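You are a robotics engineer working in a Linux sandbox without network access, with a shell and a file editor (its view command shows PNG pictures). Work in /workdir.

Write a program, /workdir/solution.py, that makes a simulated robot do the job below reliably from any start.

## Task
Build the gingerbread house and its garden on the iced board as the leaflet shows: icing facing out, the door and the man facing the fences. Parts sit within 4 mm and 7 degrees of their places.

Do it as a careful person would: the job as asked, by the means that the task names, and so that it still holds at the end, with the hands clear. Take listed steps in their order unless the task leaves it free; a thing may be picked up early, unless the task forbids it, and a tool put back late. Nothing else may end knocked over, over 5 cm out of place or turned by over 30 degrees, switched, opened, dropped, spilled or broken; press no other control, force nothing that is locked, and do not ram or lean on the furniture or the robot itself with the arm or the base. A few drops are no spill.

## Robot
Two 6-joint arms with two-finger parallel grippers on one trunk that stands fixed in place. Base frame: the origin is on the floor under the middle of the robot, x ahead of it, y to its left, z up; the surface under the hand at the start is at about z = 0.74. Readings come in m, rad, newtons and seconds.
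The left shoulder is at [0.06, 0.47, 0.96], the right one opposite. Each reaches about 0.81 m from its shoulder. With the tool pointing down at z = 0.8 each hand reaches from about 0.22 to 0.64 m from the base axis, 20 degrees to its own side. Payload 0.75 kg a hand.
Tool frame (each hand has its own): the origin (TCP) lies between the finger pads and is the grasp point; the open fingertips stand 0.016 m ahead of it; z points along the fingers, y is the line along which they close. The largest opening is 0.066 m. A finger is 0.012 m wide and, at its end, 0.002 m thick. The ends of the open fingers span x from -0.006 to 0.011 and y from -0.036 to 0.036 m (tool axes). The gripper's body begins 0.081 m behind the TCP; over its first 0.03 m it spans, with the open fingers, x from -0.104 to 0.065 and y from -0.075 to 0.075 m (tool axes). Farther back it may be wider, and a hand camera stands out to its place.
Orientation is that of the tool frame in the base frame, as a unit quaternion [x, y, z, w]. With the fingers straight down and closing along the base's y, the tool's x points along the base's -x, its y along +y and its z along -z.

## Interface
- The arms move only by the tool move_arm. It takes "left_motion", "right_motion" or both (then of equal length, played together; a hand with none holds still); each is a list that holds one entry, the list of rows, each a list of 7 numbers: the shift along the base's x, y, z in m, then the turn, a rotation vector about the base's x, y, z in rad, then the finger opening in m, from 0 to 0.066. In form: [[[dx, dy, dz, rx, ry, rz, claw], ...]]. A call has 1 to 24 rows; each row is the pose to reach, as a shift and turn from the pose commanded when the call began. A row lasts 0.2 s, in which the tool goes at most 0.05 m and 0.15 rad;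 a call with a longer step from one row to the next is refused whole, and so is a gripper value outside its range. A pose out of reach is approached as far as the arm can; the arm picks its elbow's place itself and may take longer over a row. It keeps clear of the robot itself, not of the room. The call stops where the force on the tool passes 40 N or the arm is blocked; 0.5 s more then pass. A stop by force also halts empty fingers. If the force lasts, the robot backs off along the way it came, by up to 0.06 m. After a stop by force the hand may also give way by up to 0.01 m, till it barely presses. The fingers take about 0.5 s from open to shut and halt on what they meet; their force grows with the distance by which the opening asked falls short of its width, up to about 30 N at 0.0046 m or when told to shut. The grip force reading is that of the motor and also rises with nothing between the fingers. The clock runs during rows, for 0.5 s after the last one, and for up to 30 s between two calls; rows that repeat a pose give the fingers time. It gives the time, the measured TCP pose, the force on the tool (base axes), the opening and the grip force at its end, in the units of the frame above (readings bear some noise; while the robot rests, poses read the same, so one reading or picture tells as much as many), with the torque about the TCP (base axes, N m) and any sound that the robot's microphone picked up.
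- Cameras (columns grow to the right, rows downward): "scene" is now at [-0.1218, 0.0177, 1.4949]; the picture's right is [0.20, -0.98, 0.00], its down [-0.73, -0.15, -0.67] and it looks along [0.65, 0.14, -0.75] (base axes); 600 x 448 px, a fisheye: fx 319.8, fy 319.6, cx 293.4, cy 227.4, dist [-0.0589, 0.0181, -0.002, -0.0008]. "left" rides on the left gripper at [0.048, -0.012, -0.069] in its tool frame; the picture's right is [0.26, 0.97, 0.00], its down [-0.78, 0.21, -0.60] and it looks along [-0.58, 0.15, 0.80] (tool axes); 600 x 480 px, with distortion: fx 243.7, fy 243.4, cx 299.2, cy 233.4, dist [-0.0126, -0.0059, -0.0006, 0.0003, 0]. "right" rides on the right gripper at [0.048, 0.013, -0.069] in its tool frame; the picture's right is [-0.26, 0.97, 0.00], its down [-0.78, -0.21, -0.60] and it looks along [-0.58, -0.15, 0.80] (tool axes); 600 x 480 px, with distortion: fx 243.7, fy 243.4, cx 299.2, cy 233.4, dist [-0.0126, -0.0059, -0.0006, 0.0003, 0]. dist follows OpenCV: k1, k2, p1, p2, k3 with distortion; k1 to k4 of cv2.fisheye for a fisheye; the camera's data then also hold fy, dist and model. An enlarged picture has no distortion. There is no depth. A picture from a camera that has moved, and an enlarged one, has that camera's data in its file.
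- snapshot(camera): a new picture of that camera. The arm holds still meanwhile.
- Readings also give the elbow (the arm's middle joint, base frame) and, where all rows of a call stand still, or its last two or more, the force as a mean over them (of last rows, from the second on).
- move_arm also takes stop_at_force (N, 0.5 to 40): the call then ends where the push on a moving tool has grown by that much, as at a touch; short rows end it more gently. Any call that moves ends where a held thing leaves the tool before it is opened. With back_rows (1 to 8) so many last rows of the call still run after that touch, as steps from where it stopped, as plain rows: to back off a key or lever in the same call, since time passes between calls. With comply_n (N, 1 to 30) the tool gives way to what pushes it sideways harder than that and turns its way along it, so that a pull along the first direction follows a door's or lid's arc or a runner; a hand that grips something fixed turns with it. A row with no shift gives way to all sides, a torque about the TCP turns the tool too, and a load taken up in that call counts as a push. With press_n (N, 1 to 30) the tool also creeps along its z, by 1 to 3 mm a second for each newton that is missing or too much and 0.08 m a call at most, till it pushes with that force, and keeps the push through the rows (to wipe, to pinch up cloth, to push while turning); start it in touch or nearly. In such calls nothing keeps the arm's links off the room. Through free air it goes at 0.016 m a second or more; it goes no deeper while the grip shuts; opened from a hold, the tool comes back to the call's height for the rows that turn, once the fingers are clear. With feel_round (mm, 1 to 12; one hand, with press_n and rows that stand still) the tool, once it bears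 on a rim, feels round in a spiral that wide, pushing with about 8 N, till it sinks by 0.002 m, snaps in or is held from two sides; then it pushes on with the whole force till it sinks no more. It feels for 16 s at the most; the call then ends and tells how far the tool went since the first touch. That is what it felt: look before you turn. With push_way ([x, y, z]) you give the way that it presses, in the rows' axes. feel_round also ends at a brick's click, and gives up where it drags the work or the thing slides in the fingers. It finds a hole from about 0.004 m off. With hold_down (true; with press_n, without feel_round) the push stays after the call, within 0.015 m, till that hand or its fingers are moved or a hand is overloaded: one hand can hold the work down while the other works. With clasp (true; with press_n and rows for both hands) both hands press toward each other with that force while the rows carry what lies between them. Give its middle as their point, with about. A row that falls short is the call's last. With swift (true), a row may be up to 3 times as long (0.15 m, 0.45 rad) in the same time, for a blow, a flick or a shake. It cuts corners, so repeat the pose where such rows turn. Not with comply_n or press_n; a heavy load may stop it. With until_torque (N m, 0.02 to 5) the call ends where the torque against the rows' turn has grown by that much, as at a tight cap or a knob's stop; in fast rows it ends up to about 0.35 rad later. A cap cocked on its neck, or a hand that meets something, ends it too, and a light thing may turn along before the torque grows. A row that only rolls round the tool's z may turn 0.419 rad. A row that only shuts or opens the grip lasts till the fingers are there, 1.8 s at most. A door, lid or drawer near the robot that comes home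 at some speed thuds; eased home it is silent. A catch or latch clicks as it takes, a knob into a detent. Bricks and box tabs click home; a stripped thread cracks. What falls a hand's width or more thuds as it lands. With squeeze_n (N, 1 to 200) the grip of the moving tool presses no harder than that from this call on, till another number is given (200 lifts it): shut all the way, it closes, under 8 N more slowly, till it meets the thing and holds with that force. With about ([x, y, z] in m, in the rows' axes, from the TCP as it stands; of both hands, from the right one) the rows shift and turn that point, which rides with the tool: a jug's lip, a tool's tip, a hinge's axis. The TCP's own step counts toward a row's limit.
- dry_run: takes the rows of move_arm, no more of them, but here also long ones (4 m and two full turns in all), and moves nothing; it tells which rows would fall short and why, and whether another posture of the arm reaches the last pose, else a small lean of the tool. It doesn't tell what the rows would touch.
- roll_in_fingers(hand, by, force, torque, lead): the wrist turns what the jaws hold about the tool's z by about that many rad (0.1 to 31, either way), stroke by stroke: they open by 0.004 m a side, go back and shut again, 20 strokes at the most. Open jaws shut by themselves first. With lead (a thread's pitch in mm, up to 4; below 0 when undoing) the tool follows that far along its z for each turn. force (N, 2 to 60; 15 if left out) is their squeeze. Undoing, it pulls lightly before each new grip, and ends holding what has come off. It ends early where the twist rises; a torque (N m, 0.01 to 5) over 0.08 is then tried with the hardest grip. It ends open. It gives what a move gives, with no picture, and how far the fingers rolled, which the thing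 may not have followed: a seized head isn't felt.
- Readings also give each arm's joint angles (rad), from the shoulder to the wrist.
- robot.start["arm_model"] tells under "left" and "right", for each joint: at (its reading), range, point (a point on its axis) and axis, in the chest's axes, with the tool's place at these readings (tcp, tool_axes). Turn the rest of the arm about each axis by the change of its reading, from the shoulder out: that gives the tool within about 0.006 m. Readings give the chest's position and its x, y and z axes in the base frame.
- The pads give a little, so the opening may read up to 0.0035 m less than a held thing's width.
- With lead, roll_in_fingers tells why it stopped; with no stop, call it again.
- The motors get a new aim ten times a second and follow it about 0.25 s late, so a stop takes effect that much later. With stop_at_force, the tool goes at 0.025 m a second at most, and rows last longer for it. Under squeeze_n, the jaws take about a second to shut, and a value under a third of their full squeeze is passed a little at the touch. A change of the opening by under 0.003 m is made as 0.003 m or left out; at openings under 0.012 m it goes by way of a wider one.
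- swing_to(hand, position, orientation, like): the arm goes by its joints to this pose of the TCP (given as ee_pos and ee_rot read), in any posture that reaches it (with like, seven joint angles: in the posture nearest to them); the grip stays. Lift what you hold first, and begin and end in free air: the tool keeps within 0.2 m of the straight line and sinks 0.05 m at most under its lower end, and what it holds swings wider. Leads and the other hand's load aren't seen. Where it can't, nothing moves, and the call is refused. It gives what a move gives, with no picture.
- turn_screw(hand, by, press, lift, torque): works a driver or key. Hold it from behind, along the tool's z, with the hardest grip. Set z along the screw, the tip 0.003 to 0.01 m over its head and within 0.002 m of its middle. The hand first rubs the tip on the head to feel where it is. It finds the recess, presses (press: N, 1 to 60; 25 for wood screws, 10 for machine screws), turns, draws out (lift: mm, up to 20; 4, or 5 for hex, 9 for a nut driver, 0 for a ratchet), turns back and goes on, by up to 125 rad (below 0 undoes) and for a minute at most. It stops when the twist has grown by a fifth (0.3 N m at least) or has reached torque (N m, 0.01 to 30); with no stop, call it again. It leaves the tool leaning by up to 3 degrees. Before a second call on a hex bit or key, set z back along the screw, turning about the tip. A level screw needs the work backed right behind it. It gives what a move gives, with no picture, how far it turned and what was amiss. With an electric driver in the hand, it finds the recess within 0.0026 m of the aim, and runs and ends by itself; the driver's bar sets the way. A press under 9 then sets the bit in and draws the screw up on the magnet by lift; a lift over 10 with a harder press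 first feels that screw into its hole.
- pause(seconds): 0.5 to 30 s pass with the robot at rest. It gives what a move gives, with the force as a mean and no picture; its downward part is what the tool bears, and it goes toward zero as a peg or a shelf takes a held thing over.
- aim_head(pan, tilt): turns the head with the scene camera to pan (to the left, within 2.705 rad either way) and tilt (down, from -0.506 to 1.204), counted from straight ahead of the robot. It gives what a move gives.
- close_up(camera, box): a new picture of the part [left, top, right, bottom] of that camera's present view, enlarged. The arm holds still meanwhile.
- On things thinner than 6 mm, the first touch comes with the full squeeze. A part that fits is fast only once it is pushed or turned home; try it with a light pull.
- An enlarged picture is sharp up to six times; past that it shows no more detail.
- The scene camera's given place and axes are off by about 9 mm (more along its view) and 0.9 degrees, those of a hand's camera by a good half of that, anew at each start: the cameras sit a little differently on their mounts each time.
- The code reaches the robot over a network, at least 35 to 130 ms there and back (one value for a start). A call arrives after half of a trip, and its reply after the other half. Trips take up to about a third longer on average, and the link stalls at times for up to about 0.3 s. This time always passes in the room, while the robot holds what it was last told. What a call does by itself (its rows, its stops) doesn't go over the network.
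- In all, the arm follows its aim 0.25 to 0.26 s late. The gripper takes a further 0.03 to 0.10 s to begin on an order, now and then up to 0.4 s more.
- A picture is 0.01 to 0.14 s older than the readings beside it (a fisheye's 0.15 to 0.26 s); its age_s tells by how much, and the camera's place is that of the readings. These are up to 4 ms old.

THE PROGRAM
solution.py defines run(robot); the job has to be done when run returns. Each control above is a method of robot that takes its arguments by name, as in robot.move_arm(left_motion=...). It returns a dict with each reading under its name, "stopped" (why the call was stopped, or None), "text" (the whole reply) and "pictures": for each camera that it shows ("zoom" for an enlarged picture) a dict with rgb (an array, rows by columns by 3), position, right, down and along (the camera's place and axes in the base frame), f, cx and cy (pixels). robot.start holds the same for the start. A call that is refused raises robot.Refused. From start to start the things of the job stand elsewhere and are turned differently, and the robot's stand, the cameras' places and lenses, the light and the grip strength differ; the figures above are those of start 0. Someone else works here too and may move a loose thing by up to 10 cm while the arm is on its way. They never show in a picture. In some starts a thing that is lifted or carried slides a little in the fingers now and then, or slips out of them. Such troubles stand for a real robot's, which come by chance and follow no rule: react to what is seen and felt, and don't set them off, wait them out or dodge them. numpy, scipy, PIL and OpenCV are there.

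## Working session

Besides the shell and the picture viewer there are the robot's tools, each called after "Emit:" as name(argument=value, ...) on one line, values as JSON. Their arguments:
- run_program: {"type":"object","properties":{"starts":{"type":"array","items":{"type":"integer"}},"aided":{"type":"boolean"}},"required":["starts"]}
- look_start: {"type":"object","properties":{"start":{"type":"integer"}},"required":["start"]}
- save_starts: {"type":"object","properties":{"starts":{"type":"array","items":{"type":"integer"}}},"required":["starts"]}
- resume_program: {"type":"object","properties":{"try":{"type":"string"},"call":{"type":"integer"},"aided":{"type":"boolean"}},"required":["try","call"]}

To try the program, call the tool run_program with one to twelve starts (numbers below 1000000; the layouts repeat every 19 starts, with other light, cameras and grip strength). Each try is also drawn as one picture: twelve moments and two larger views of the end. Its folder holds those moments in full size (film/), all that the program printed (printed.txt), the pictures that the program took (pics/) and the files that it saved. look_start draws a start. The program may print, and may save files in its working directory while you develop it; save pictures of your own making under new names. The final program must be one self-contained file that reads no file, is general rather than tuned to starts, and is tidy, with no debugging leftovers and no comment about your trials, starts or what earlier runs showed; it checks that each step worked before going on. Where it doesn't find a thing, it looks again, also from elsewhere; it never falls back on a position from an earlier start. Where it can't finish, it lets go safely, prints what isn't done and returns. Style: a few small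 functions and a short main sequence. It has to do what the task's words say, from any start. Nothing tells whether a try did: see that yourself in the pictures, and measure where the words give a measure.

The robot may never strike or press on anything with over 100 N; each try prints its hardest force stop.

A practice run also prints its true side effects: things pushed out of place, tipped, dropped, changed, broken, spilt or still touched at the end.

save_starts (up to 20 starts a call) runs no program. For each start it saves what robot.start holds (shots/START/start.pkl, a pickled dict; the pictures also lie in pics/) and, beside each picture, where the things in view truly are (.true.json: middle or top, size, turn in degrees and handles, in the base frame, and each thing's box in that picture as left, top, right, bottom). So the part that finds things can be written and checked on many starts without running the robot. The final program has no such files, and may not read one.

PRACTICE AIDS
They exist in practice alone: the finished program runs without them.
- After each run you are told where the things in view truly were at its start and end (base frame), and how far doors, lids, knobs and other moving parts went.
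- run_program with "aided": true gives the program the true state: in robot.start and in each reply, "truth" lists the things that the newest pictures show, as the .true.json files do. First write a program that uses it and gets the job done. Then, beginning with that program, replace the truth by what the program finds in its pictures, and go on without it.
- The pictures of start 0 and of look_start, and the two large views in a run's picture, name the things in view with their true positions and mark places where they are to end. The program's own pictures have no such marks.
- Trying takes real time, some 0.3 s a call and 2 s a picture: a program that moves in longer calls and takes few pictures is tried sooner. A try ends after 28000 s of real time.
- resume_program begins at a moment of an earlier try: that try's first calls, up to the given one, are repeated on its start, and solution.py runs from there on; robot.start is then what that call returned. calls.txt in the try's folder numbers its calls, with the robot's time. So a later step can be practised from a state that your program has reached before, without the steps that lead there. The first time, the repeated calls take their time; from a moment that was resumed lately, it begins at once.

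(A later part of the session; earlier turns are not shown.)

```bash
cd /workdir; cat src/b_shapes.py src/f_plan.py
```

```text
# ---------------------------------------------------------------- the kit (mm; x to the right, y to the back, z up)

WALL, CLOTH, PLATE, ICING = (170, 165, 155), (88, 113, 136), (200, 203, 205), (236, 228, 214)
BISCUIT, WOOD, WAFER, COCOA = (178, 104, 55), (205, 165, 108), (200, 170, 100), (80, 45, 25)
RED, YELLOW, GREEN, BLUE = (180, 36, 42), (215, 168, 30), (45, 130, 48), (45, 95, 180)
PINK, PAPER, DARK, BLACK = (238, 175, 190), (205, 203, 197), (45, 32, 30), (42, 42, 42)
SPINS = turn(2, np.arange(0, 360, 15) * DEG)
LYING = turn(0, -90 * DEG)

# Where a part can be gripped: the point between the pads, the line along which they close, the width there,
# how far the fingertips reach past the point, how much worse this grip is than the best, and by how many degrees
# the hand comes askew; the part squares up with the pads as it is lifted.
Pinch = namedtuple('Pinch', 'point axis width depth cost skew', defaults=(0,))


class Kind:
    """body: its pieces; icing: pieces that only show; turns: the turns that leave it the same; rests: how a part
    can be laid down. A thing without pinches is steady: it always stands level on the table."""

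    def __init__(self, name, body, icing=(), pinches=(), turns=HERE[None], rests=(LYING, HERE)):
        self.name, self.pinches, self.turns, self.steady = name, pinches, turns, not pinches
        self.core, self.look = Solid(body), Solid([*body, *icing])
        self.round = len(turns) >= len(SPINS)
        self.rests = [pose([*-apply(T, self.core.centre)[:2], -apply(T, self.core.corners)[:, 2].min()]) @ T for T in rests]


def socket(x, y, half_x, base, colour, floor, half_y=4, wall=5.5, height=12.4):
    """A slot: four walls that are chamfered inside at the top, and its floor."""
    profile = (0.5, 0), (0.5, height - 2.4), (3, height), (0.5 + wall, height), (0.5 + wall, 0)
    corners = (1, 1), (1, -1), (-1, -1), (-1, 1), (1, 1)
    walls = [[(x + i * (half_x + out), y + j * (half_y + out), base + z) for out, z in profile for i, j in pair]
             for pair in itertools.pairwise(corners)]
    bottom = box(x - half_x - 0.5, x + half_x + 0.5, y - half_y - 0.5, y + half_y + 0.5, base - 1, base + 0.5)
    return [(points, colour) for points in walls] + [(bottom, floor)]


def sweet(x, y, z, r, colour):
    return lathe(x, y, [(0.8 * r, z), (r, z + 0.2 * r), (0.75 * r, z + 0.42 * r), (0.3 * r, z + 0.56 * r)], 12), colour


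def stud(x, z, r, colour):
    """A sweet on a part's front."""
    return sweet(x, z, 4.1, r, colour)[0][:, [0, 2, 1]] * (1, -1, 1), colour


def piping(path, r=1.3, colour=ICING):
    """A line of icing on a part's front."""
    section = (1, 0), (1, 0.5), (0.45, 1.1), (-0.45, 1.1), (-1, 0.5), (-1, 0)
    lines = [(a, b, unit(b - a)[::-1] * (r, -r)) for a, b in itertools.pairwise(np.array(path, float))]
    return [([(p[0] + s * n[0], -4 - h * r, p[1] + s * n[1]) for p in (a, b) for s, h in section], colour)
            for a, b, n in lines]


def by_faces(middle, points):
    """Pinches across a flat part's faces; they are the better, the nearer they lie over its middle."""
    return [Pinch((side * x, 0, z), Y, 8, 7, 0.02 * x + 0.01 * abs(z - middle))
            for x, z in points for side in ((1, -1) if x else (1,))]


def by_edges(x, z, axis, width, cost):
    return [Pinch((x, 0, z), axis, width, depth, cost + extra) for depth, extra in ((7, 0), (2, 1))]


def iced_board():
    def bevelled(x, y0, y1, z0, z1, bevel):
        return np.vstack([box(-x, x, y0, y1, z0, z1 - bevel), box(bevel - x, x - bevel, y0 + bevel, y1 - bevel, z0, z1)])

    body = [(bevelled(149.8, -111.8, 111.8, 0, 11.8, 1.2), PLATE), (bevelled(46.5, -6.5, 76.5, 11.8, 26.6, 2.5), ICING)]
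    body += socket(0, 35, 55, 12, ICING, DARK, 50, 7, 14.5) + socket(0, -58, 14, 12, ICING, DARK)
    for side in 1, -1:
        body += socket(side * 115, 60, 9, 12, ICING, DARK) + socket(side * 50, -94, 28, 12, ICING, DARK)
        body += [(lathe(side * 112, -40, [(13.6, 11.8), (7.9, 30.7)]), GREEN)]
    icing = [(s * ribbon + (0, 0, 5.2), RED) for s in (1, -1) for ribbon in (box(149.9, 150.7, -108, 108, -4, 4), box(-146, 146, 111.9, 112.7, -4, 4))]
    icing += [sweet(x, y, 11.8, 4.1, colour) for x, y, colour in
              ((-6, -78, RED), (5, -86, GREEN), (-5, -95, YELLOW), (5, -104, BLUE), (4, -40, PINK))]
    return Kind('iced board', body, icing)


def stand(name, half_x, half_y, slots, more=()):
    sockets = [piece for kind, x, y in slots for piece in socket(x, y, half_width(kind), 10, WOOD, (110, 80, 50))]
    return Kind(name, [(box(-half_x, half_x, -half_y, half_y, 0, 10), WOOD), *sockets, *more])


def half_width(kind):
    """Half the width of a flat part's foot."""
    return kind.core.corners[kind.core.corners[:, 2] < MM, 0].max() / MM


def gable(name, icing):
    down, out = unit([1, -1]), unit([1, 1])
    foot = np.array([0, APEX]) + PEG * down
    peg = slab([foot + s * w * down + h * out for w, h in ((6.4, -1), (6.4, 8), (4.8, 11.7)) for s in (1, -1)])
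    body = [slab([*both_sides([(55, 0), (55, APEX - 55)]), (0, APEX)]), *mirrored(peg)]
    border = piping([(-50.3, 18.2), (-50.3, 64.4), (0, 113.7), (50.3, 64.4), (50.3, 18.2)])
    pinches = by_faces(75, [(0, 104), (0, 78), (26, 78), (42, 54), (42, 28), (0, 12), (30, 12)])
    pinches += [pinch for s in (1, -1) for pinch in by_edges(s * (foot[0] + 3.5), foot[1] + 3.5, unit([s, 0, -1]), 13, 14)]
    return Kind(name, [(points, BISCUIT) for points in body], border + icing, pinches)


def door_gable():
    icing = [(slab([(15.2, 17.6), *arc(0, 48.5, 15.2, 0, 180, 8), (-15.2, 17.6)], -4.6, -3.9), RED)]
    icing += piping([(16.2, 18.2), *arc(0, 48.5, 16.2, 0, 180, 8), (-16.2, 18.2)]) + piping(arc(0, 86.8, 8, n=10), 1.8, GREEN)
    icing += [stud(x, 29 + 14.1 * k, 3.9, colour) for x in (33, -33) for k, colour in enumerate((YELLOW, GREEN, PINK))]
    return gable('door gable', icing)


def window_gable():
    icing = piping(arc(0, 58.6, 18)) + piping([(-18, 58.6), (18, 58.6)], 1.1) + piping([(0, 40.6), (0, 76.6)], 1.1)
    return gable('window gable', icing + [stud(0, 58.6, 3.6, YELLOW)] + [stud(x, 27, 3.9, BLUE) for x in (-30, -10, 10, 30)])


def side_wall():
    icing = [(box(x - 11, x + 11, -4.3, -3.9, 23, 47), YELLOW) for x in (-19, 19)]
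    for x, k in itertools.product((-19, 19), (-1, 0, 1)):
        icing += piping([(x - 11, 35 + 12 * k), (x + 11, 35 + 12 * k)], 1) + piping([(x + 11 * k, 23), (x + 11 * k, 47)], 1)
    pinches = by_faces(45, [(0, 50), (0, 34), (10, 56), (21, 56), (31, 55), (31, 28), (0, 12)]) + by_edges(0, 31.5, Z, 63, 5)
    return Kind('side wall', [(box(-41, 41, -4, 4, 0, 63), BISCUIT)], icing, pinches)


def tree():
    tiers = [(23.9, 18), (11.2, 40.3)], [(18.6, 40.3), (7.5, 60.7)], [(12.7, 60.7), (0.8, 85)]
    body = [(slab(both_sides(outline)), BISCUIT) for outline in ([(9, 0), (9, 18)], *tiers)]
    icing = [(slab(both_sides([(max(x - 1.1, 0.1), min(z, 83)) for x, z in tier]), -4.4, 4.4), GREEN) for tier in tiers]
    icing += [stud(x, z, 2.3, colour) for x, z, colour in ((-1, 65, RED), (5, 46, PINK), (-7, 29, YELLOW), (11, 24, RED))]
    return Kind('tree', body, icing, by_faces(48, [(0, 64), (0, 47), (0, 28), (10, 25), (0, 10)]) + by_edges(0, 9, X, 18, 3))


def man():
    outlines = (both_sides([(14, 0), (14, 8.5), (11, 35)]), arc(0, 58.3, 10.7)[1:],
                both_sides([(21.8, 35), (23, 44.7), (11, 46.8), (4, 48.8)]))
    icing = [stud(0, 24.8 + 8.1 * k, 2.5, colour) for k, colour in enumerate((RED, GREEN, RED))]
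    icing += [stud(x, 60.6, 1.6, ICING) for x in (-4, 4)] + piping(arc(0, 57.3, 5.5, 205, 335, 3), 1)
    pinches = by_faces(45, [(0, 58), (0, 41), (14, 40), (0, 16)])
    pinches += by_edges(0, 58.3, X, 21, 0.8) + by_edges(0, 41, X, 46, 1.2) + by_edges(0, 24, X, 24, 2)
    return Kind('man', [(slab(outline), BISCUIT) for outline in outlines], icing, pinches)


def fence():
    body = [box(-28, 28, -4, 4, 0, 30.2), *(slab([(x - 7, 30.2), (x + 7, 30.2), (x, 42)]) for x in (-21, -7, 7, 21))]
    icing = [(box(-26.4, 26.4, -4.2, 4.2, z - 1.9, z + 1.9), COCOA) for z in (19.4, 28.7)]
    pinches = by_faces(25, [(0, 25), (7, 27), (19, 26), (0, 10)]) + by_edges(0, 21, X, 56, 2)
    return Kind('fence', [(points, WAFER) for points in body], icing, pinches, SPINS[::12])


def roof():
    plate = mirrored(box(7.8, 47.5, -66, 66, 0, 8)) + [box(-7.8, 7.8, *y, 0, 8) for y in ((-66, -51), (-41, 41), (51, 66))]
    body = [(points, BISCUIT) for points in plate] + [(lathe(0, 0, [(10.9, 8), (10.9, 25.5), (9, 27.5)]), PINK)]
    icing = [sweet(s * 31, s * (2.5 - k) * 20.6, 8, 3.5, (YELLOW, GREEN, RED)[k % 3]) for s in (1, -1) for k in range(6)]
    pinches = [Pinch((0, 0, 20), T[:3, 0], 22, 7, 0) for T in SPINS[:12]]
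    pinches += [Pinch((x, y, 4), Z, 8, 6, 4) for x, y in ((36, 0), (24, 57), (-24, 57))]
    return Kind('roof', body, icing, pinches, SPINS[::12], [HERE])


def lollipop(name, colour):
    head = lathe(0, 0, [(r, BALL + z) for r, z in arc(0, 0, 11.4, -80, 80, 8)], 16)
    body = [(head, colour), (lathe(0, 0, [(12.3, 61.2), (12.3, 65.6)], 16), colour),
            (lathe(0, 0, [(1.1, 0), (2.2, 1.8), (2.2, 63)], 12), ICING)]
    pinches = [Pinch((0, 0, BALL), rot(Y * slant * DEG) @ X, 24, 5, abs(slant) / 25) for slant in range(-54, 55, 18)]
    return Kind(name, body, (), pinches, SPINS, [turn(0, 81 * DEG)])


def candy_stick():
    pinches = [Pinch((0, 0, z), X, 13, 3.5, 0.03 * z) for z in (0, 22, 45)]
    body = [(lathe(0, 0, [(6.5, -63), (6.5, 63)]), (215, 208, 200))]
    return Kind('candy stick', body, (), pinches, np.vstack([SPINS, SPINS @ turn(0, np.pi)]), [LYING])


def candy_rest():
    blocks = [p for y in (-45, 45) for p in mirrored(slab([(0, 0), (16, 0), (16, 13), (6.6, 13), (0, 10)], y - 4, y + 4))]
    return Kind('candy rest', [(points, WOOD) for points in (box(-16, 16, -51.4, 51.4, 0, 4), *blocks)])


def leaflet():
    sheet = apply(turn(0, -LEAN * DEG), box(-210, 210, 0, 2, 0, 303))
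    return Kind('leaflet', [(sheet, PAPER)])


APEX, PEG, BALL, LEAN = 120.8, 48, 63.4, 29
GABLES = DOOR, WINDOW = door_gable(), window_gable()
SIDE, ROOF, CANDY, TREE, MAN, FENCE = side_wall(), roof(), candy_stick(), tree(), man(), fence()
LOLLIES = RED_LOLLY, YELLOW_LOLLY = lollipop('red lollipop', RED), lollipop('yellow lollipop', YELLOW)
WALL_SLOTS = (SIDE, 0, -105), (SIDE, 0, -35), (DOOR, 0, 35), (WINDOW, 0, 105)
TRIM_SLOTS = (FENCE, -42, -85), (FENCE, 42, -85), (MAN, 0, 0), (TREE, -42, 85), (TREE, 42, 85)
HOLDERS = [(lathe(x, 0, [(8.9, 10), (8.9, 26.4)]), WOOD) for x in (-64, 64)]
BOARD, LEAFLET = iced_board(), leaflet()

# The things that hold parts at first, with their parts.
STANDS = {
    stand('wall stand', 66, 125, WALL_SLOTS): [(kind, at(x, y, 10.5)) for kind, x, y in WALL_SLOTS],
    stand('trimmings stand', 88, 110, TRIM_SLOTS, HOLDERS): [(kind, at(x, y, 10.5)) for kind, x, y in TRIM_SLOTS],
    candy_rest(): [(CANDY, at(z=18.5) @ LYING)],
}
LOOSE = ROOF, ROOF, *LOLLIES

# A part's place on the board, and the way into it: the poses through which it comes, from the one in which it is
# let go back to the first. One that is let go leaning has a cost, and a lean: about where the hand would have it,
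# if it still held it after pushing it upright.
Place = namedtuple('Place', 'kind local way lean cost', defaults=(HERE, 0))


def straight(kind, local, depth, way=Z):
    """A place that a part enters by a straight way, `depth` mm of it in touch."""
    return Place(kind, local, np.array([at(*way * height) @ local for height in (0, depth + 3, depth + 28)]))


def slot(kind, x, y, yaw=0):
    return straight(kind, at(x, y, 12.5, yaw), 14)


def between_gables(side):
    """A wall comes in from the side, askew. Its leading end is brought against one gable; then the other end fits."""
    local = at(side * 51, 35, 12.5, side * 90)
    return Place(SIDE, local, local @ [HERE, at(z=18), at(2.5, 0, 34), at(2.5, -8, 35, 8), at(-4, -8, 35, 8), at(-4, -25, 43, 8)])


def on_pegs(side):
    local = at(0, 35, 12.5 + APEX) @ turn(1, side * 45 * DEG) @ at(side * PEG)
    return straight(ROOF, local, 12, local[:3, 2])


def in_gumdrop(kind, side):
    return straight(kind, at(side * 112, -40, 13), 18)


def leanings(place):
    """The ways to fill a place. A wall that the hand can't reach upright is set into its groove leaning outward
    or inward; the opened fingers then push it upright, and it slides home."""
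    yield place
    for angle in (6, 11, 16) if place.kind is SIDE else (4, -4, 8, -8, 12, -12) if place.kind in GABLES else ():
        rise, tilt, height = 0.62 * abs(angle), turn(0, angle * DEG), 49 if place.kind is SIDE else 84
        way = np.array([place.way[0] @ at(z=rise), *place.way[1:]]) @ tilt
        lean = at(0, 3.5 * np.sign(angle), height + rise) @ tilt @ at(z=-height)
        yield place._replace(way=way, lean=lean, cost=1 + abs(angle) * height / 270)


STEPS = [
    [slot(WINDOW, 0, 81, 180), slot(DOOR, 0, -11)],
    [between_gables(-1), between_gables(1)],
    [on_pegs(1), on_pegs(-1)],
    [straight(CANDY, at(0, 35, 12.5 + APEX + 8) @ LYING, 6)],
    [slot(TREE, -115, 60), slot(TREE, 115, 60), in_gumdrop(RED_LOLLY, -1), in_gumdrop(YELLOW_LOLLY, 1)],
    [slot(MAN, 0, -58), slot(FENCE, -50, -94), slot(FENCE, 50, -94)],
]
YARD = straight(ROOF, at(0, -81, 24.4, 90), 5)  # a roof can lie on the empty front sockets


# ---------------------------------------------------------------- the robot's shape (mm)

TIP = 16.4


def finger_middle(z):
    """The tool's x of the fingers' middle line at the tool's z."""
    return 3.6 + 0.104 * (z - TIP)


@functools.cache
def fingers(gap, sections=2):
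    stations = (TIP, 4.8, -0.6, 2.6), (-33.5, 19.3, 5.2, 25.4), (-48, 23.5, 6.2, 27), (-60, 24, 7.9, 27)
    rings = [[(finger_middle(z) + s * half, gap / 2 + y, z) for y in faces for s in (1, -1)] for z, half, *faces in stations]
    return Solid([(np.vstack(part) * (1, side, 1), BLACK) for part in (rings[:2], rings[1:])[:sections] for side in (1, -1)])


def palm(side):
    pieces = (box(-22, 22, -76, 76, -104, -75), box(-20, 20, -45, 45, -76, -60), box(-40, 24, -45, 45, -140, -104),
              box(-118, -40, -24, 24, -142, -93), box(-38, 38, -42, 42, -215, -140))
    camera = box(20, 66, -12 * side - 10, -12 * side + 10, -104, -72)
    return Solid([(points, BLACK) for points in pieces]), Solid([(camera, BLACK)])


FOREARM = Solid([(box(-38, 38, -44, 44, -30, 310), BLACK)])
UPPER_ARM = Solid([(np.vstack([box(-40, 40, -50, 50, 0, 300), box(40, 95, -50, 50, 260, 335)]), BLACK)])
TRUNK = Solid([(points, BLACK) for points in (box(-200, 180, -620, 620, 700, 837),
                                              *(lathe(60, y, [(100, 835), (65, 1000)], 8) for y in (-470, 470)))])


# ---------------------------------------------------------------- planning

BACK = at(z=-60)  # from a grip to where the open hand hovers before it
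HAND_OVER, STOP_OVER = 5, 4  # what these cost, in the measure of strain
Grips = namedtuple('Grips', 'poses pinches gaps costs swaps')


def opening(pinch):
    return min(WIDE, round(pinch.width + abs(pinch.skew) / 2) + 9)


def pads(pinch):
    """Where a pinch's point lies in the tool's frame."""
    return at(finger_middle(TIP - pinch.depth), 0, TIP - pinch.depth)


def askew(pinch):
    """From the hand's pose square to a part to the one with the pinch's skew."""
    return pads(pinch) @ turn(0, pinch.skew * DEG) @ inv(pads(pinch))


def fits(kind, hands, gap):
    """Which of these poses of the open hand, with the ways to them, are clear of a part."""
    free = np.all([clearance(solid, hands, [(kind.core, HERE)], 9 * MM) > 8 * MM for solid in (*palm(1), palm(-1)[1])], 0)
    for back, need in (0, 1), (15, 1), (35, 1), (60, 10):
        free &= clearance(fingers(gap), hands @ at(z=-back), [(kind.core, HERE)], 11 * MM) > need * MM
    return free


@functools.cache
def grips_of(kind):
    """The hand's poses on a part, with their pinches, openings and costs, and the cost of a hand-over between any two."""
    poses, pinches, spins = [], [], turn(1, np.arange(0, 360, 7.5 if kind.round else 15) * DEG)
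    for pinch in kind.pinches:
        frames = [pose(np.array(pinch.point) * MM, axes(np.cross(pinch.axis, Y if pinch.axis[1] ** 2 < 0.4 else X), s * pinch.axis))
                  for s in ((1,) if kind.round else (1, -1))]
        hands = np.vstack([T @ spins @ inv(pads(pinch)) for T in frames])
        poses.append(hands[fits(kind, hands, opening(pinch))])
        pinches += [pinch] * len(poses[-1])
    poses = np.vstack(poses)
    swaps = np.min([swap_costs(kind, S @ poses, poses) for S in kind.turns], 0)
    return Grips(poses, pinches, np.array([*map(opening, pinches)]), np.array([pinch.cost for pinch in pinches]), swaps)


def swap_costs(kind, given, taken):
    """The cost of a hand-over between any two of these poses of the hands, judged by a few balls along each hand.
    On a lollipop's head the fingers of both hands pass between each other."""
    tips = [(x, y, z, r) for x, z, r in ((3, 10, 7), (2, -6, 12)) for y in ((-15, 15) if kind in LOLLIES else (0,))]
    balls = np.array([*tips, (0, 0, -30, 20), (0, 0, -58, 26), (0, 0, -110, 60), (50, 0, -88, 22), (-85, 0, -118, 42)]) * MM
    a, b = (apply(poses, balls[:, :3]) for poses in (given, taken))
    room = functools.reduce(np.minimum, (cdist(a[:, i], b[:, j]) - balls[i, 3] - balls[j, 3]
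                                         for i, j in itertools.product(range(len(balls)), repeat=2)))
    return np.where(room > 5 * MM, HAND_OVER + 2 * np.clip(1 - room / (20 * MM), 0, 1), np.inf)


def room_of(arm, q, gap, obstacles, within, load=None):
    """How near the arm comes to the obstacles at each of these joint angles; its bulky parts need 6 mm more."""
    (claws, hands), *bulk = arm.bodies(q, gap)
    room = clearance(claws, hands, obstacles, within)
    if load:
        room = clearance(load.kind.core, hands @ load.local, obstacles, within, room)
    for solid, poses in bulk[:3]:
        room = clearance(solid, poses, obstacles, within + 6 * MM, room + 6 * MM) - 6 * MM
    return room


def stance_costs(arm, way, gaps, obstacles):
    """The cost of gripping or letting go at each of the hand's poses way[0], with the hover behind it and the way from it."""
    hands = way[0]
    stops = [hands, hands @ BACK, way[-1], hands @ at(z=-25), *way[1:-1]]
    q = arm.solve(np.array(stops))
    costs = np.where(np.abs(q - q[0]).max((0, 2)) < 1.2, strain(q).max(0), np.inf)
    for T in arm.tried:  # what has failed once is less likely to work
        costs += 3 * ((norm(hands[:, :3, 3] - T[:3, 3]) < 25 * MM) & (norm(hands[:, :3, :3] - T[:3, :3]).max(1) < 0.45))
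    for gap in np.unique(gaps):
        worst = np.full(len(hands), np.inf)
        for k, need in enumerate([1, 6, 4] + [1] * (len(stops) - 3)):
            live = np.flatnonzero((gaps == gap) & np.isfinite(costs) & (worst > 0))
            worst[live] = np.minimum(worst[live], room_of(arm, q[k, live], gap, obstacles, (need + 7) * MM) / MM - need)
        costs += np.where(worst > 0, 3 * np.clip(1 - worst / 7, 0, 1) ** 2, np.inf)
    return costs


def grip_costs(world, part, way, arm, poses, gaps):
    """For each grip (columns) and each of the part's turns (rows): the cost of an arm's using it along the part's way."""
    hands = way[:, None, None] @ part.kind.turns[:, None] @ poses
    costs = stance_costs(arm, hands.reshape(len(way), -1, 4, 4), np.tile(gaps, hands.shape[1]), world.obstacles(part))
    return costs.reshape(hands.shape[1:3])


def bearers(world, place):
    """The gables, if the place hangs on them."""
    on_house = place.kind in (SIDE, ROOF, CANDY) and abs(place.local[1, 3] - 35 * MM) < MM
    return [part for part in world.carried_by(world.board) if part.kind in GABLES] if on_house else []


def footing(world, place):
    """The frame in which a place is given: the board's, but a place between the gables follows them as they lean."""
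    gables, shift = bearers(world, place), 0
    if len(gables) == 2 and place.kind is not CANDY:
        height = 60 * MM if place.kind is SIDE else 90 * MM
        shift = np.clip(np.mean([apply(part.local, height * Z)[1] for part in gables]) - 35 * MM, -2.5 * MM, 2.5 * MM)
    return world.board.T @ pose(shift * Y)


def way_in(world, place):
    """All poses that the part, as it is held, would have on the hand's way to and at a place."""
    return footing(world, place) @ (place.way if place.lean is HERE else np.insert(place.way, 1, place.local @ place.lean, axis=0))


def free_places(world, part):
    """Places where a part can be put down for a while: the board's front yard for a roof, and spots on the table."""
    yard = clearance(ROOF.core, (world.board.T @ YARD.local)[None], world.obstacles(part, world.board), 0.01)
    yield [YARD] if part.kind is ROOF and yard > 4 * MM else []
    reach = part.kind.core.radius
    spots = np.array([pose(spot) for spot in table_spots(world.table, 0.03, 0.7 * reach + 0.01)])
    disc = Solid([(lathe(0, 0, [(reach / MM, 2), (reach / MM, 30)], 12), CLOTH)])
    spots = spots[clearance(disc, spots, world.obstacles(part)[1:], 0.02) > 10 * MM]
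    ease = [np.abs(norm(spots[:, :2, 3] - arm.shoulder[:2, 3]) - 0.42) for arm in world.arms]
    best = {cost.argmin() for cost in (*ease, np.maximum(*ease))} if len(spots) else ()
    for rest in part.kind.rests:
        yield [straight(part.kind, inv(world.board.T) @ spots[k] @ S @ rest, 5) for k in best for S in SPINS[:12:3]]


def costs_to_go(world, part, goals, stops):
    """For each arm and grip: what it costs to get the part from there to one of the goals. Also the stops, each
    with the cost of going on from it."""
    def stances(place):
        way = way_in(world, place)
        return np.array([grip_costs(world, part, way, arm, grips.poses, grips.gaps).min(0) for arm in world.arms])

    grips = grips_of(part.kind)
    final, between = np.min([stances(goal) + goal.cost for goal in goals], 0), [stances(stop) for stop in stops]
    value = final + grips.costs
    for _ in range(2):
        stops = [stop._replace(cost=STOP_OVER + (costs + value).min()) for stop, costs in zip(stops, between)]
        handed = (grips.swaps + value[::-1, None]).min(2)
        value = grips.costs + np.min([final, handed, *(costs + stop.cost for costs, stop in zip(between, stops))], 0)
    return value, stops


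def meeting(world, part, giver, grip):
    """The giver's joint angles for handing the part to the other arm in this grip, and that hand's pose on it; or None."""
    taker, grips = giver.other, grips_of(part.kind)
    given, best = inv(part.local), (np.inf, None)
    obstacles = world.obstacles(part)
    own, others = ([fingers(pinch.width), fingers(opening(pinch)), arm.lens, arm.palm]
                   for arm, pinch in ((giver, giver.pinch), (taker, grips.pinches[grip])))
    for taken in part.kind.turns[::len(part.kind.turns) // 25 + 1] @ grips.poses[grip]:
        hands = np.array([part.local @ taken @ at(z=-back) for back in (0, 20, 40, 60)])
        if any(clearance(solid, hands, [(solid, HERE) for solid in own], 0.01).min() < 3 * MM for solid in others):
            continue
        across = given[:3, 2] - taken[:3, 2]
        frame = pose(part.kind.core.centre, axes(across, given[:3, 2] + taken[:3, 2] + 0.1 * given[:3, 0]))
        poses = np.array([pose((x, y, z), axes(-giver.side * Y + tilt * X, X)) @ R @ inv(frame) for R in SPINS[::2]
                          for x in (0.33, 0.41) for y in (-0.06, 0, 0.06) for z in (0.93, 0.98, 1.04) for tilt in (0, 0.4, -0.4)])
        q = [arm.solve(poses @ T) for arm, T in ((giver, given), (giver, given @ BACK), (taker, taken), (taker, taken @ BACK))]
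        costs = sum(map(strain, q)) + 12 * (poses @ frame)[:, 2, 3] + 0.3 * np.abs(q[0] - giver.q) @ LEVERS
        costs[~(np.maximum(np.abs(q[0] - q[1]), np.abs(q[2] - q[3])).max(1) < 1)] = np.inf
        for k in np.argsort(costs)[:60]:
            if costs[k] < best[0] and all(room_of(arm, angles[k, None], 30, obstacles, 0.03, part if angles is q[0] else None) > 0.025
                                          for arm, angles in zip((giver, giver, taker, taker), q)):
                best = costs[k], (q[0][k], taken)
    return best[1]


def route(world, arm, goal):
    """Joint angles by which an arm gets to the goal. It keeps the clearer of all things, the farther it is from both ends."""
    obstacles, ends = world.obstacles(arm.load, arms=[arm.other]), np.array([arm.q, goal])
    gap = arm.gap if arm.load else max(arm.gap, arm.claw)
    spare = room_of(arm, ends, gap, obstacles, 0.03, arm.load)

    def free(q):
        need = (np.minimum(0.7 * spare, spare - MM) + growth * np.abs(q[:, None] - ends) @ LEVERS).min(1).clip(max=0.022)
        return room_of(arm, q, gap, obstacles, 0.025, arm.load) >= need

    chance, hands = np.random.default_rng(0), arm.true_chain(ends)[-1]
    nodes = [arm.home, *arm.solve(hands @ BACK), *arm.solve(at(z=60) @ hands), *arm.solve(at(z=120) @ hands)]
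    nodes += [end + (0, -up, out * up, 0, 0, 0) for end in (*ends, ends.mean(0)) for up in (0.1, 0.2, 0.35, 0.6) for out in (0, 0.7)]
    for count, growth in (0, 0.1), (15, 0.1), (0, 0.04), (100, 0.015):
        nodes += [chance.normal(end, (0.3, 0.3, 0.3, 0.3, 0.3, 0.2)) - (0, 0.2, 0, 0, 0, 0) for end in (*ends, ends.mean(0)) for _ in range(count)]
        q = np.array([node for node in nodes if np.isfinite(strain(node))])
        q = np.vstack([ends, q[free(q)]])
        lengths, passed = np.abs(q[:, None] - q) @ LEVERS + 0.1, set()
        for _ in range(150):
            before, path = dijkstra(lengths, indices=1, return_predecessors=True)[1], [0]
            while path[-1] >= 0:
                path.append(before[path[-1]])
            if len(path) == 2:
                break
            for a, b in itertools.pairwise(path[:-1]):
                if (a, b) not in passed and not free(np.linspace(q[a], q[b], int(lengths[a, b] / 0.02))).all():
                    lengths[a, b] = lengths[b, a] = np.inf
                    break
                passed.add((a, b))
            else:
                return q[path[1:-1]]
    raise Trouble(f'no way for the {arm.name} arm')


def travel(world, arm, goal):
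    if np.abs(goal - arm.q) @ LEVERS > 0.004:
        for q in route(world, arm, goal):
            arm.sweep(q)


def park(world, *arms):
    for arm in arms:
        if np.abs(arm.q - arm.home).max() > 0.1:
            travel(world, arm, arm.home)


def viewpoints(world, arm, target, distance, room, slopes=(45, 62, 80)):
    """Joint angles from which an arm's camera sees a point past the fingertips, the easiest first."""
    sights = [turn(2, heading) @ turn(1, (90 + slope) * DEG) @ S for heading in np.arange(0, 360, 30) * DEG
              for slope in slopes for S in SPINS[::4]]
    hands = pose(target) @ np.array(sights) @ at(z=-distance / MM) @ turn(0, -18 * DEG) @ inv(arm.camera.local)
    q = arm.solve(hands[(hands @ inv(WRIST))[:, 0, 3] > 0.08])
    q = q[strain(q) < 1.5]
    q = q[room_of(arm, q, WIDE, world.obstacles(arm.load, arms=[arm.other]), room + MM, arm.load) > room]
    return q[np.argsort(strain(q) + 0.3 * np.abs(q - arm.q) @ LEVERS)]
```

```bash
cd /workdir; cat src/e_world.py src/d_arm.py
```

```text
# ---------------------------------------------------------------- looking and finding

GROUND = Solid([(box(100, 1300, -1100, 1100, 700, TABLE / MM - 1), CLOTH)])
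WINDOW_SIZE = spread(5, 6)  # how far off a pose may be that was found by its colours


class World:
    def __init__(self, robot):
        self.robot, self.belief, self.table = robot, Belief(), GROUND
        self.arms = Arm(robot, self.belief, 'left', 1), Arm(robot, self.belief, 'right', -1)
        self.arms[1].other, self.arms[0].other = self.arms
        self.scene = Frame(self.belief)
        self.scene.name, self.scene.gains, self.lenses = 'scene', [np.ones(3)], robot.start['pictures']
        self.things = []
        self.board, self.leaflet = self.add(BOARD), self.add(LEAFLET)
        self.stands = [self.add(kind) for kind in STANDS]
        for stand in self.stands:
            for kind, local in STANDS[stand.kind]:
                lay(self.add(kind), stand, local, 0.4)
        self.loose = [self.add(kind) for kind in LOOSE]

    def add(self, kind):
        self.things.append(Frame(self.belief, kind=kind))
        return self.things[-1]

    def present(self):
        """The things whose places are known."""
        return [thing for thing in self.things if thing.known and (thing.parent is None or thing.parent.known)]

    def carried_by(self, thing):
        return [other for other in self.things if other.parent is thing and other.known]

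    def holder(self, part):
        return next((arm for arm in self.arms if arm.load is part), None)

    def obstacles(self, *but, arms=()):
        things = [(thing.kind.core, thing.T) for thing in self.present() if thing not in but]
        return [(GROUND, HERE), (TRUNK, HERE), *things, *(body for arm in arms for body in arm.bodies(arm.q, arm.gap))]

    def stage(self, view):
        """Tells a view where its camera and all things are believed to be."""
        view.T, view.solids = view.camera.T, {thing: (thing.kind.look, thing.T) for thing in self.present()}
        view.solids.update(table=(self.table, HERE), trunk=(TRUNK, HERE))
        for arm, q, gap in view.postures:
            bodies = arm.bodies(q, gap)
            view.solids.update({(arm, k): body for k, body in enumerate(bodies[:1] if view.camera is arm.camera else bodies)})
            view.solids[arm.hand] = fingers(round(gap), 1), bodies[0][1]

    def picture(self, camera, points, margin=0.0):
        """A view that is enlarged on these points and `margin` metres around them."""
        lens = self.lenses[camera.name]
        size, p = np.array(lens['rgb'].shape[1::-1]), apply(inv(camera.T), points)
        angle = np.arctan2(norm(p[:, :2]), p[:, 2]).clip(max=1.25)
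        radius = angle * (1 + lens['dist'][0] * angle ** 2) if lens.get('model') == 'fisheye' else np.tan(angle)
        pixels = unit(p[:, :2]) * radius[:, None] * lens['f'] + (lens['cx'], lens['cy'])
        rim = 6 + margin * lens['f'] / norm(p).mean()
        low, high = (pixels.min(0) - rim).clip(0, size), (pixels.max(0) + rim).clip(0, size)
        half = ((high - low) / 2).clip(max(45, (high - low).max() / 4, 0.11 * lens['f'] / norm(p).mean()), size / 2)
        middle = ((low + high) / 2).clip(half, size - half)
        reply = self.robot.close_up(camera=camera.name, box=[int(v) for v in (*(middle - half), *(middle + half))])
        view = View(reply['pictures']['zoom'], camera, self.arms)
        self.stage(view)
        view.balance()
        return view


def corners(*things):
    return np.vstack([apply(thing.T, thing.kind.core.corners) for thing in things])


def middle_of(thing):
    return apply(thing.T, thing.kind.core.centre)


def upright(thing, T):
    """The frame at the middle of a thing at T that has the base's axes, as seen from the thing."""
    return pose(thing.kind.core.corners.mean(0), T[:3, :3].T)


def lay(part, support, local, doubt):
    """Notes that a part now rests on a support, or on the table."""
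    middle = upright(part, support.T @ local if support else local)
    part.put(support, local, spread(doubt, 1.5 * doubt, middle), spread(3.5 * doubt, 4.5 * doubt, middle))


def evidence(doubt, information, pull):
    """How well a prior of this covariance explains a measurement, as a logarithm."""
    mix = np.eye(6) + information @ doubt
    return (pull @ doubt @ np.linalg.solve(mix, pull) - np.linalg.slogdet(mix)[1]) / 2


def search_room(world, view, thing, window=None, leeway=1):
    """The covariance of the twist over which a thing is sought in a view."""
    prior = world.belief.between(view.camera, thing)[1] + leeway * thing.leeway + spread(0.3, 0.2)
    return prior if window is None else inv(inv(prior) + inv(window))


def soften(view, thing, match):
    """The information and the pull of a match, less what the model's own faults and missed marks take from them."""
    centre = view.solids[thing][0].centre
    sight = apply(inv(thing.T), view.T[:3, 3]) - centre
    bias = spread((0.05, 0.05, 0.15 * norm(sight) / max(match.size, 1) / MM), 0.1, pose(centre, axes(sight, (0.3, 0.9, 0.1))))
    if thing.kind and thing.kind.round:
        bias += spread(0, (0, 0, 1000))
    keep = min(1, match.share / 0.75) ** 4 * inv(np.eye(6) + match.information @ bias)
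    return keep @ match.information, keep @ match.pull


def measure(world, view, thing, window=None):
    """Matches a thing to a view and learns from it. Tells whether it is there, or None if it can't show.
    It counts as moved only where that matches clearly better."""
    def moved(match):
        news = soften(view, thing, match)
        return evidence(doubt + thing.leeway, *news) > evidence(doubt, *news) + 2

    for last in False, True:
        world.stage(view)
        H, doubt = world.belief.between(view.camera, thing)
        match = fit(view, thing, thing.T, search_room(world, view, thing, window))
        if moved(match):
            match = max(match, fit(view, thing, thing.T, search_room(world, view, thing, window, 0)),
                        key=lambda rival: rival.share - 0.04 * moved(rival))
        if match.count < 30 or match.share < 0.5:
            return None if match.count < 60 else False
        if moved(match):
            world.belief.P[thing.index, thing.index] += thing.leeway
        centre = view.solids[thing][0].centre
        last = last or (norm(apply(nudge(match.twist), centre) - centre) < 3 * MM and norm(match.twist[3:]) < 2 * DEG)
        information, pull = soften(view, thing, match)
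        world.belief.update(H, information, pull, last)
        if last:
            thing.leeway = 0.05 * thing.slack + np.linalg.solve(np.eye(6) + thing.leeway @ information, thing.leeway)
            return True


def look(world, camera, *things, around=()):
    """Takes a picture of the last of these things and measures them all. Tells of each whether it is there."""
    doubt = world.belief.between(camera, things[-1])[1]
    margin = 12 * MM + 2 * np.sqrt(np.trace(doubt[:3, :3]))
    view = world.picture(camera, np.vstack([corners(things[-1]), *around]), margin)
    return [measure(world, view, thing) for thing in things]


def try_poses(world, view, thing, poses, put):
    """Puts a thing at the one of these poses that matches the view best; tells whether it is there."""
    def share(T):
        put(thing, T)
        world.stage(view)
        return fit(view, thing, thing.T, search_room(world, view, thing, WINDOW_SIZE)).share

    put(thing, max(poses, key=share) if len(poses) > 1 else poses[0])
    return bool(measure(world, view, thing, WINDOW_SIZE))


def put_loose(thing, T):
    doubt = ((80, 80, 0.3), (0.1, 0.1, 20)) if thing.kind.steady else (6, 8)
    thing.put(None, T, spread(*doubt, upright(thing, T)), spread((3, 3, 0), (0, 0, 3), upright(thing, T)))


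def seek(world, wide, thing, tries=3):
    """Seeks a steady thing, with what it carries, in a wide view and in close-ups of the likeliest spots."""
    group = [(thing.kind.look, HERE), *((part.kind.look, part.local) for part in world.carried_by(thing))]
    thing.known = False
    world.stage(wide)
    search = Search(wide, group, 2)
    for spot in itertools.islice(search.spots(world.table), tries):
        view = world.picture(wide.camera, spot[None], 1.5 * search.radius)
        poses = Search(view, group, 3).poses(spot)
        thing.known = bool(poses) and try_poses(world, view, thing, poses, put_loose)
        if thing.known:
            return True
    return False


def support_for(views, part, T):
    """How much of its edges' length speaks for a part's being at T."""
    for view in views:
        view.solids[part] = part.kind.look, T
    matches = [fit(view, part, T, spread(4, 6, upright(part, T))) for view in views]
    return sum((match.share - 0.6) * match.length for match in matches)


def overview(world):
    """A view of the whole table from the head; the table's outline is taken from it."""
    view = world.picture(world.scene, np.array([(0.22, y, TABLE) for y in (-0.72, 0, 0.72)] + [(0.85, 0, 1.1)]))
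    pixels = view.grid(2)
    ground, seen = view.ground(pixels), view.read(pixels, 1.5) * view.gain
    middle = seen[(np.abs(ground[..., :2] - (0.55, 0)) < (0.25, 0.55)).all(-1)]
    blueness = np.log((middle[:, 2] + 20) / (middle[:, 0] + 20))
    view.gain = np.median(middle[blueness > np.quantile(blueness, 0.6)], 0) / CLOTH
    world.scene.gains = [view.gain] * 9
    cloth = (alike(seen / view.gain, CLOTH) > 0.6) & (tint(seen / view.gain)[2] > 250)
    _, labels, sizes, _ = cv2.connectedComponentsWithStats(cv2.erode(cloth.astype(np.uint8), np.ones((3, 3))))
    top = ground[np.isin(labels, np.flatnonzero(sizes[:, 4] > 0.1 * sizes[1:, 4].max())[1:]), :2] / MM
    outline = cv2.approxPolyDP(cv2.convexHull(top.astype(np.float32)), 8, True)[:, 0]
    world.table = Solid([([(x, y, TABLE / MM - z) for x, y in outline for z in (0, 25)], CLOTH)])
    return view


# ---------------------------------------------------------------- what the robot believes

class Belief:
    """A Kalman filter over the errors of all frames."""

    def __init__(self):
        self.frames, self.P = [], np.zeros((0, 0))

    def between(self, camera, thing):
        """How the errors twist a thing as the camera sees it, and that twist's covariance."""
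        H = adjoint(inv(thing.T)) @ (thing.jacobian() - camera.jacobian())
        return H, H @ self.P @ H.T

    def update(self, H, information, pull, final):
        gain = self.P @ H.T @ inv(np.eye(6) + information @ H @ self.P @ H.T)
        for frame in self.frames:
            frame.correct(gain[frame.index] @ pull)
        if final:
            self.P = self.P - gain @ information @ H @ self.P
            self.P = (self.P + self.P.T) / 2


class Frame:
    """A pose that is estimated in its parent's frame. doubt is the covariance of its error, a twist in its own
    axes; slack is that of what may happen to it unseen, and leeway what the pictures since the last move leave of that."""

    def __init__(self, belief, parent=None, local=HERE, doubt=0, kind=None):
        self.belief, self.kind, self.index = belief, kind, slice(len(belief.P), len(belief.P) + 6)
        belief.frames.append(self)
        belief.P = np.pad(belief.P, (0, 6))
        self.put(parent, local, doubt)
        self.known = kind is None

    def put(self, parent, local, doubt, slack=np.zeros((6, 6))):
        self.parent, self.local, self.slack, self.leeway, self.known = parent, local, slack, slack, True
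        self.belief.P[self.index] = self.belief.P[:, self.index] = 0
        self.belief.P[self.index, self.index] = doubt

    @property
    def T(self):
        return self.parent.T @ self.local if self.parent else self.local

    def twists(self):
        return adjoint(self.T)

    def jacobian(self):
        J = self.parent.jacobian() if self.parent else np.zeros((6, len(self.belief.P)))
        J[:, self.index] = self.twists()
        return J

    def correct(self, change):
        self.local = self.local @ nudge(change)

    def fade(self, keep, doubt):
        """Forgets a part of the error that was found, which is new each time."""
        P = self.belief.P
        P[self.index] *= keep
        P[:, self.index] *= keep
        P[self.index, self.index] += (1 - keep ** 2) * doubt
        self.local = nudge(keep * twist_of(self.local))


# ---------------------------------------------------------------- the arms

AXES = 2, 1, 1, 2, 1, 2
LINKS = at(), at(), at(60, 0, 300), at(z=300), at(), at()
WRIST = at(z=199.7)
MASSES = ((0.79, 1, at(20, 0, 200)), (0.32, 2, at(z=105)), (0.41, 2, at(z=250)), (0.115, 4, at(z=47)), (0.75, 5, at(-12, 0, 100)))
LOWER, UPPER = np.array([-3, -1.7, 0.5, -2.6, 0.25, -2.95]), np.array([3, 1.2, 2.8, 2.6, 2.1, 2.95])
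LEVERS = np.array([0.7, 0.7, 0.5, 0.25, 0.25, 0.15])  # about how far each joint moves the hand, a radian
PLAY = np.array([0.13, 0.24, 0.15, 0.08, 0.13, 0.12]) * DEG  # how far friction lets an unloaded joint trail its aim
DROOP = np.array([0, 0.146, 0.126, 0.65, 0.32, 0.66]) * DEG  # how far each joint yields, a newton metre
WOBBLE = spread(0.8, 0.45, at(z=-150))  # the part of the hand's error that changes with the posture
WIDE, SQUEEZE = 66, 5  # mm and N; a harder grip dents the biscuits


def camera_pose(picture):
    return pose(picture['position'], axes(picture['along'], picture['down']))


def strain(q):
    """How near joint angles are to their limits; infinite beyond them."""
    room = np.minimum(q - LOWER, UPPER - q)
    return np.where((room > 0).all(-1), 2 * (np.clip(1 - room / 0.5, 0, 1) ** 2).sum(-1), np.inf)


class Arm(Frame):
    """The tool's frame as the joint angles q give it; its errors are those of the joints' readings."""

    def __init__(self, robot, belief, name, side):
        base = Frame(belief, None, HERE, spread(3, (0.3, 0.3, 0.4), at(450, 0, 800)))
        super().__init__(belief, base, HERE, np.diag(np.array([1.5, 0.7, 0.7, 3, 2, 4]) * DEG) ** 2)
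        self.robot, self.name, self.side, self.offsets, self.way = robot, name, side, np.zeros(6), np.zeros(6)
        self.shoulder, self.signs = at(60, 470 * side, 960), np.array([-side, 1, 1, -side, 1, -side])
        self.note(robot.start)
        self.hand = Frame(belief, self, HERE, WOBBLE)
        self.camera = Frame(belief, self.hand, inv(self.local) @ camera_pose(robot.start['pictures'][name]), spread((3.5, 3.5, 5.5), 0.5))
        self.camera.name, self.camera.gains = name, [np.ones(3)]
        self.palm, self.lens = palm(side)
        self.aim, self.claw = self.rest(self.q)[0], min(self.gap, WIDE)
        self.other, self.load, self.pinch, self.tried = None, None, None, []
        self.home = self.angles(pose((0.22, 0.62 * side, 1.08), axes(-Z, Y)))

    def chain(self, q):
        """The frames of the six joints and of the tool."""
        frames = [self.shoulder]
        for k in range(6):
            frames.append(frames[-1] @ LINKS[k] @ turn(AXES[k], self.signs[k] * q[..., k]))
        return frames[1:] + [frames[-1] @ WRIST]

    def angles(self, T):
        """The joint angles that put the tool at T; not numbers where it is out of reach."""
        x, y, z = np.moveaxis((inv(self.shoulder) @ T @ inv(WRIST))[..., :3, 3], -1, 0)
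        upper, fore, kink = np.hypot(0.06, 0.3), 0.3, np.arctan2(0.06, 0.3)
        cosine = (x * x + y * y + z * z - upper ** 2 - fore ** 2) / (2 * upper * fore)
        bend, heading = np.arccos(np.where(np.abs(cosine) <= 1, cosine, np.nan)), np.arctan2(y, x)
        lean = np.arctan2(np.hypot(x, y), z) - np.arctan2(fore * np.sin(bend), upper + fore * np.cos(bend))
        M = turn(1, -lean - bend) @ turn(2, -heading) @ T
        return self.signs * np.stack([heading, lean - kink, bend + kink, np.arctan2(M[..., 1, 2], M[..., 0, 2]),
                                      np.arccos(M[..., 2, 2].clip(-1, 1)), np.arctan2(M[..., 2, 1], -M[..., 2, 0])], -1)

    def solve(self, T):
        """The readings of the joints with which the hand is truly at T."""
        return self.angles(inv(self.parent.T) @ T @ inv(self.hand.local)) - self.offsets

    def true_chain(self, q):
        return [self.parent.T @ T for T in self.chain(q + self.offsets)]

    def pivots(self, frames):
        """A point on each joint's axis, and that axis."""
        return np.array([T[:3, 3] for T in frames[:6]]), np.array([s * T[:3, k] for T, k, s in zip(frames, AXES, self.signs)])

    def twists(self):
        points, ways = self.pivots(self.true_chain(self.q))
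        return np.vstack([np.cross(points, ways).T, ways.T])

    def correct(self, change):
        self.offsets = self.offsets + change
        self.local = self.chain(self.q + self.offsets)[-1]

    def rest(self, q):
        """The aim with which their weight alone would leave the joints at q, and how far friction lets them trail it."""
        frames = self.chain(q)
        points, ways = self.pivots(frames)
        droop = DROOP * sum((np.cross((frames[k] @ centre)[:3, 3] - points, -9.81 * mass * Z) * ways).sum(1) * (np.arange(6) <= k)
                            for mass, k, centre in MASSES)
        return q - droop, PLAY + 0.5 * np.abs(droop)

    def bodies(self, q, gap):
        """The arm's solids with their poses at these joint angles; the fingers come first."""
        frames = self.true_chain(q)
        hand = frames[6] @ self.hand.local
        return [(fingers(round(gap)), hand), (self.lens, hand), (self.palm, hand), (FOREARM, frames[2]), (UPPER_ARM, frames[1])]

    def note(self, reply):
        read = pose(reply[self.name + '_ee_pos'], Rotation.from_quat(reply[self.name + '_ee_rot']).as_matrix())
        joints = np.delete(reply[self.name + '_joint angles'], 2)
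        q = self.angles(read)
        self.q, self.gap = q if np.abs(q - joints).max() < 0.05 else joints, reply[self.name + '_finger_gap'] / MM
        self.correct(0)

    def play(self, aims, touching, **options):
        """Sends rows that aim at these joint angles. In free air, where the joints stop tells what they truly aim at."""
        before, start = self.q, self.chain(self.aim)[-1]
        rows = [[*map(float, step_between(start, T)), float(self.claw * MM)] for T in self.chain(aims)[-1]]
        reply = self.robot.move_arm(**{self.name + '_motion': [rows]}, **options)
        self.note(reply)
        self.other.note(reply)
        (free, play), moved, self.aim = self.rest(self.q), self.q - before, aims[-1]
        for frame in self.belief.frames:
            frame.leeway = frame.slack
        self.hand.fade(np.exp(-(np.abs(moved) @ LEVERS / 0.4) ** 2), WOBBLE)
        if reply['stopped'] or 'out of reach' in reply['text']:
            self.aim = free
            raise Trouble(f'the {self.name} arm stopped: {reply["stopped"] or "out of reach"}')
        if not touching:
            seen = np.where(np.abs(moved) > 1 * DEG, free + play * np.sign(self.way), np.clip(self.aim, free - play, free + play))
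            self.aim = self.aim + 0.3 * np.clip(seen - self.aim, -0.7 * DEG, 0.7 * DEG)

    def drive(self, path, pause, touching=False):
        """Goes through these joint angles, one a row, aiming past them by what friction and weight take away.
        The first rows only take up the joints' play."""
        steps, aims = np.diff([self.q, *path], axis=0), []
        for q, step in zip([self.q] * pause + list(path), [steps[0]] * pause + list(steps)):
            free, play = self.rest(q)
            self.way = np.where(np.abs(step) * LEVERS * len(path) > 0.25 * MM, np.sign(step), self.way)
            aims.append(free + play * self.way)
        for chunk in np.array_split(aims, (len(aims) + 23) // 24):
            self.play(chunk, touching or len(aims) > 24)

    def sweep(self, goal):
        """Moves by the joints, slowing down toward the end."""
        path = np.linspace(self.q, goal, 200)
        tool = self.chain(path)[-1]
        rows = np.cumsum([max(norm(s[:3]) / 0.034, norm(s[3:]) / 0.11) for s in map(step_between, tool, tool[1:])])
        n = int(rows[-1] + 0.8) + 1
        shares = np.cumsum([*[1] * (n - 1), 0.3])
        self.drive(path[1:][np.searchsorted(rows, shares / shares[-1] * rows[-1]).clip(max=198)], 1)

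    def glide(self, T, pace, touching=False, sway=np.zeros((2, 3))):
        """Moves the hand in a straight line, by `pace` mm a row. On its way it circles on the two half-axes of `sway`."""
        start = self.hand.T
        step = step_between(start, T)
        n = int(max(norm(step[:3]), 0.2 * norm(step[3:])) / (pace * MM)) + 1
        path = self.solve(np.array([pose(min(1, k / 2, (n - k) / 2) * np.array([np.cos(k), np.sin(k)]) @ sway) @ blend(start, T, k / n)
                                    for k in range(1, n + 1)]))
        if not np.abs(np.diff([self.q, *path], axis=0)).max() < 0.5 or path[:, 2].min() < 0.4:
            raise Trouble(f'the {self.name} arm can\'t reach')
        self.drive(path, 2, touching)

    def settle(self, T, frame, within, tries=3):
        """Glides to T through free air, and corrects till the hand misses it by no more than `within`:
        mm along the axes of the frame, and degrees."""
        def miss():
            error = twist_of(inv(frame) @ self.hand.T @ inv(T) @ frame)
            return np.abs(np.r_[error[:3] / MM, norm(error[3:]) / DEG] / within).max()

        for _ in range(tries):
            if miss() > 1:
                self.glide(T, 6)
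        if miss() > 3:
            raise Trouble(f'something holds the {self.name} hand back')

    def grip(self, gap):
        self.claw = gap
        self.play(self.aim[None], True, squeeze_n=SQUEEZE)
```

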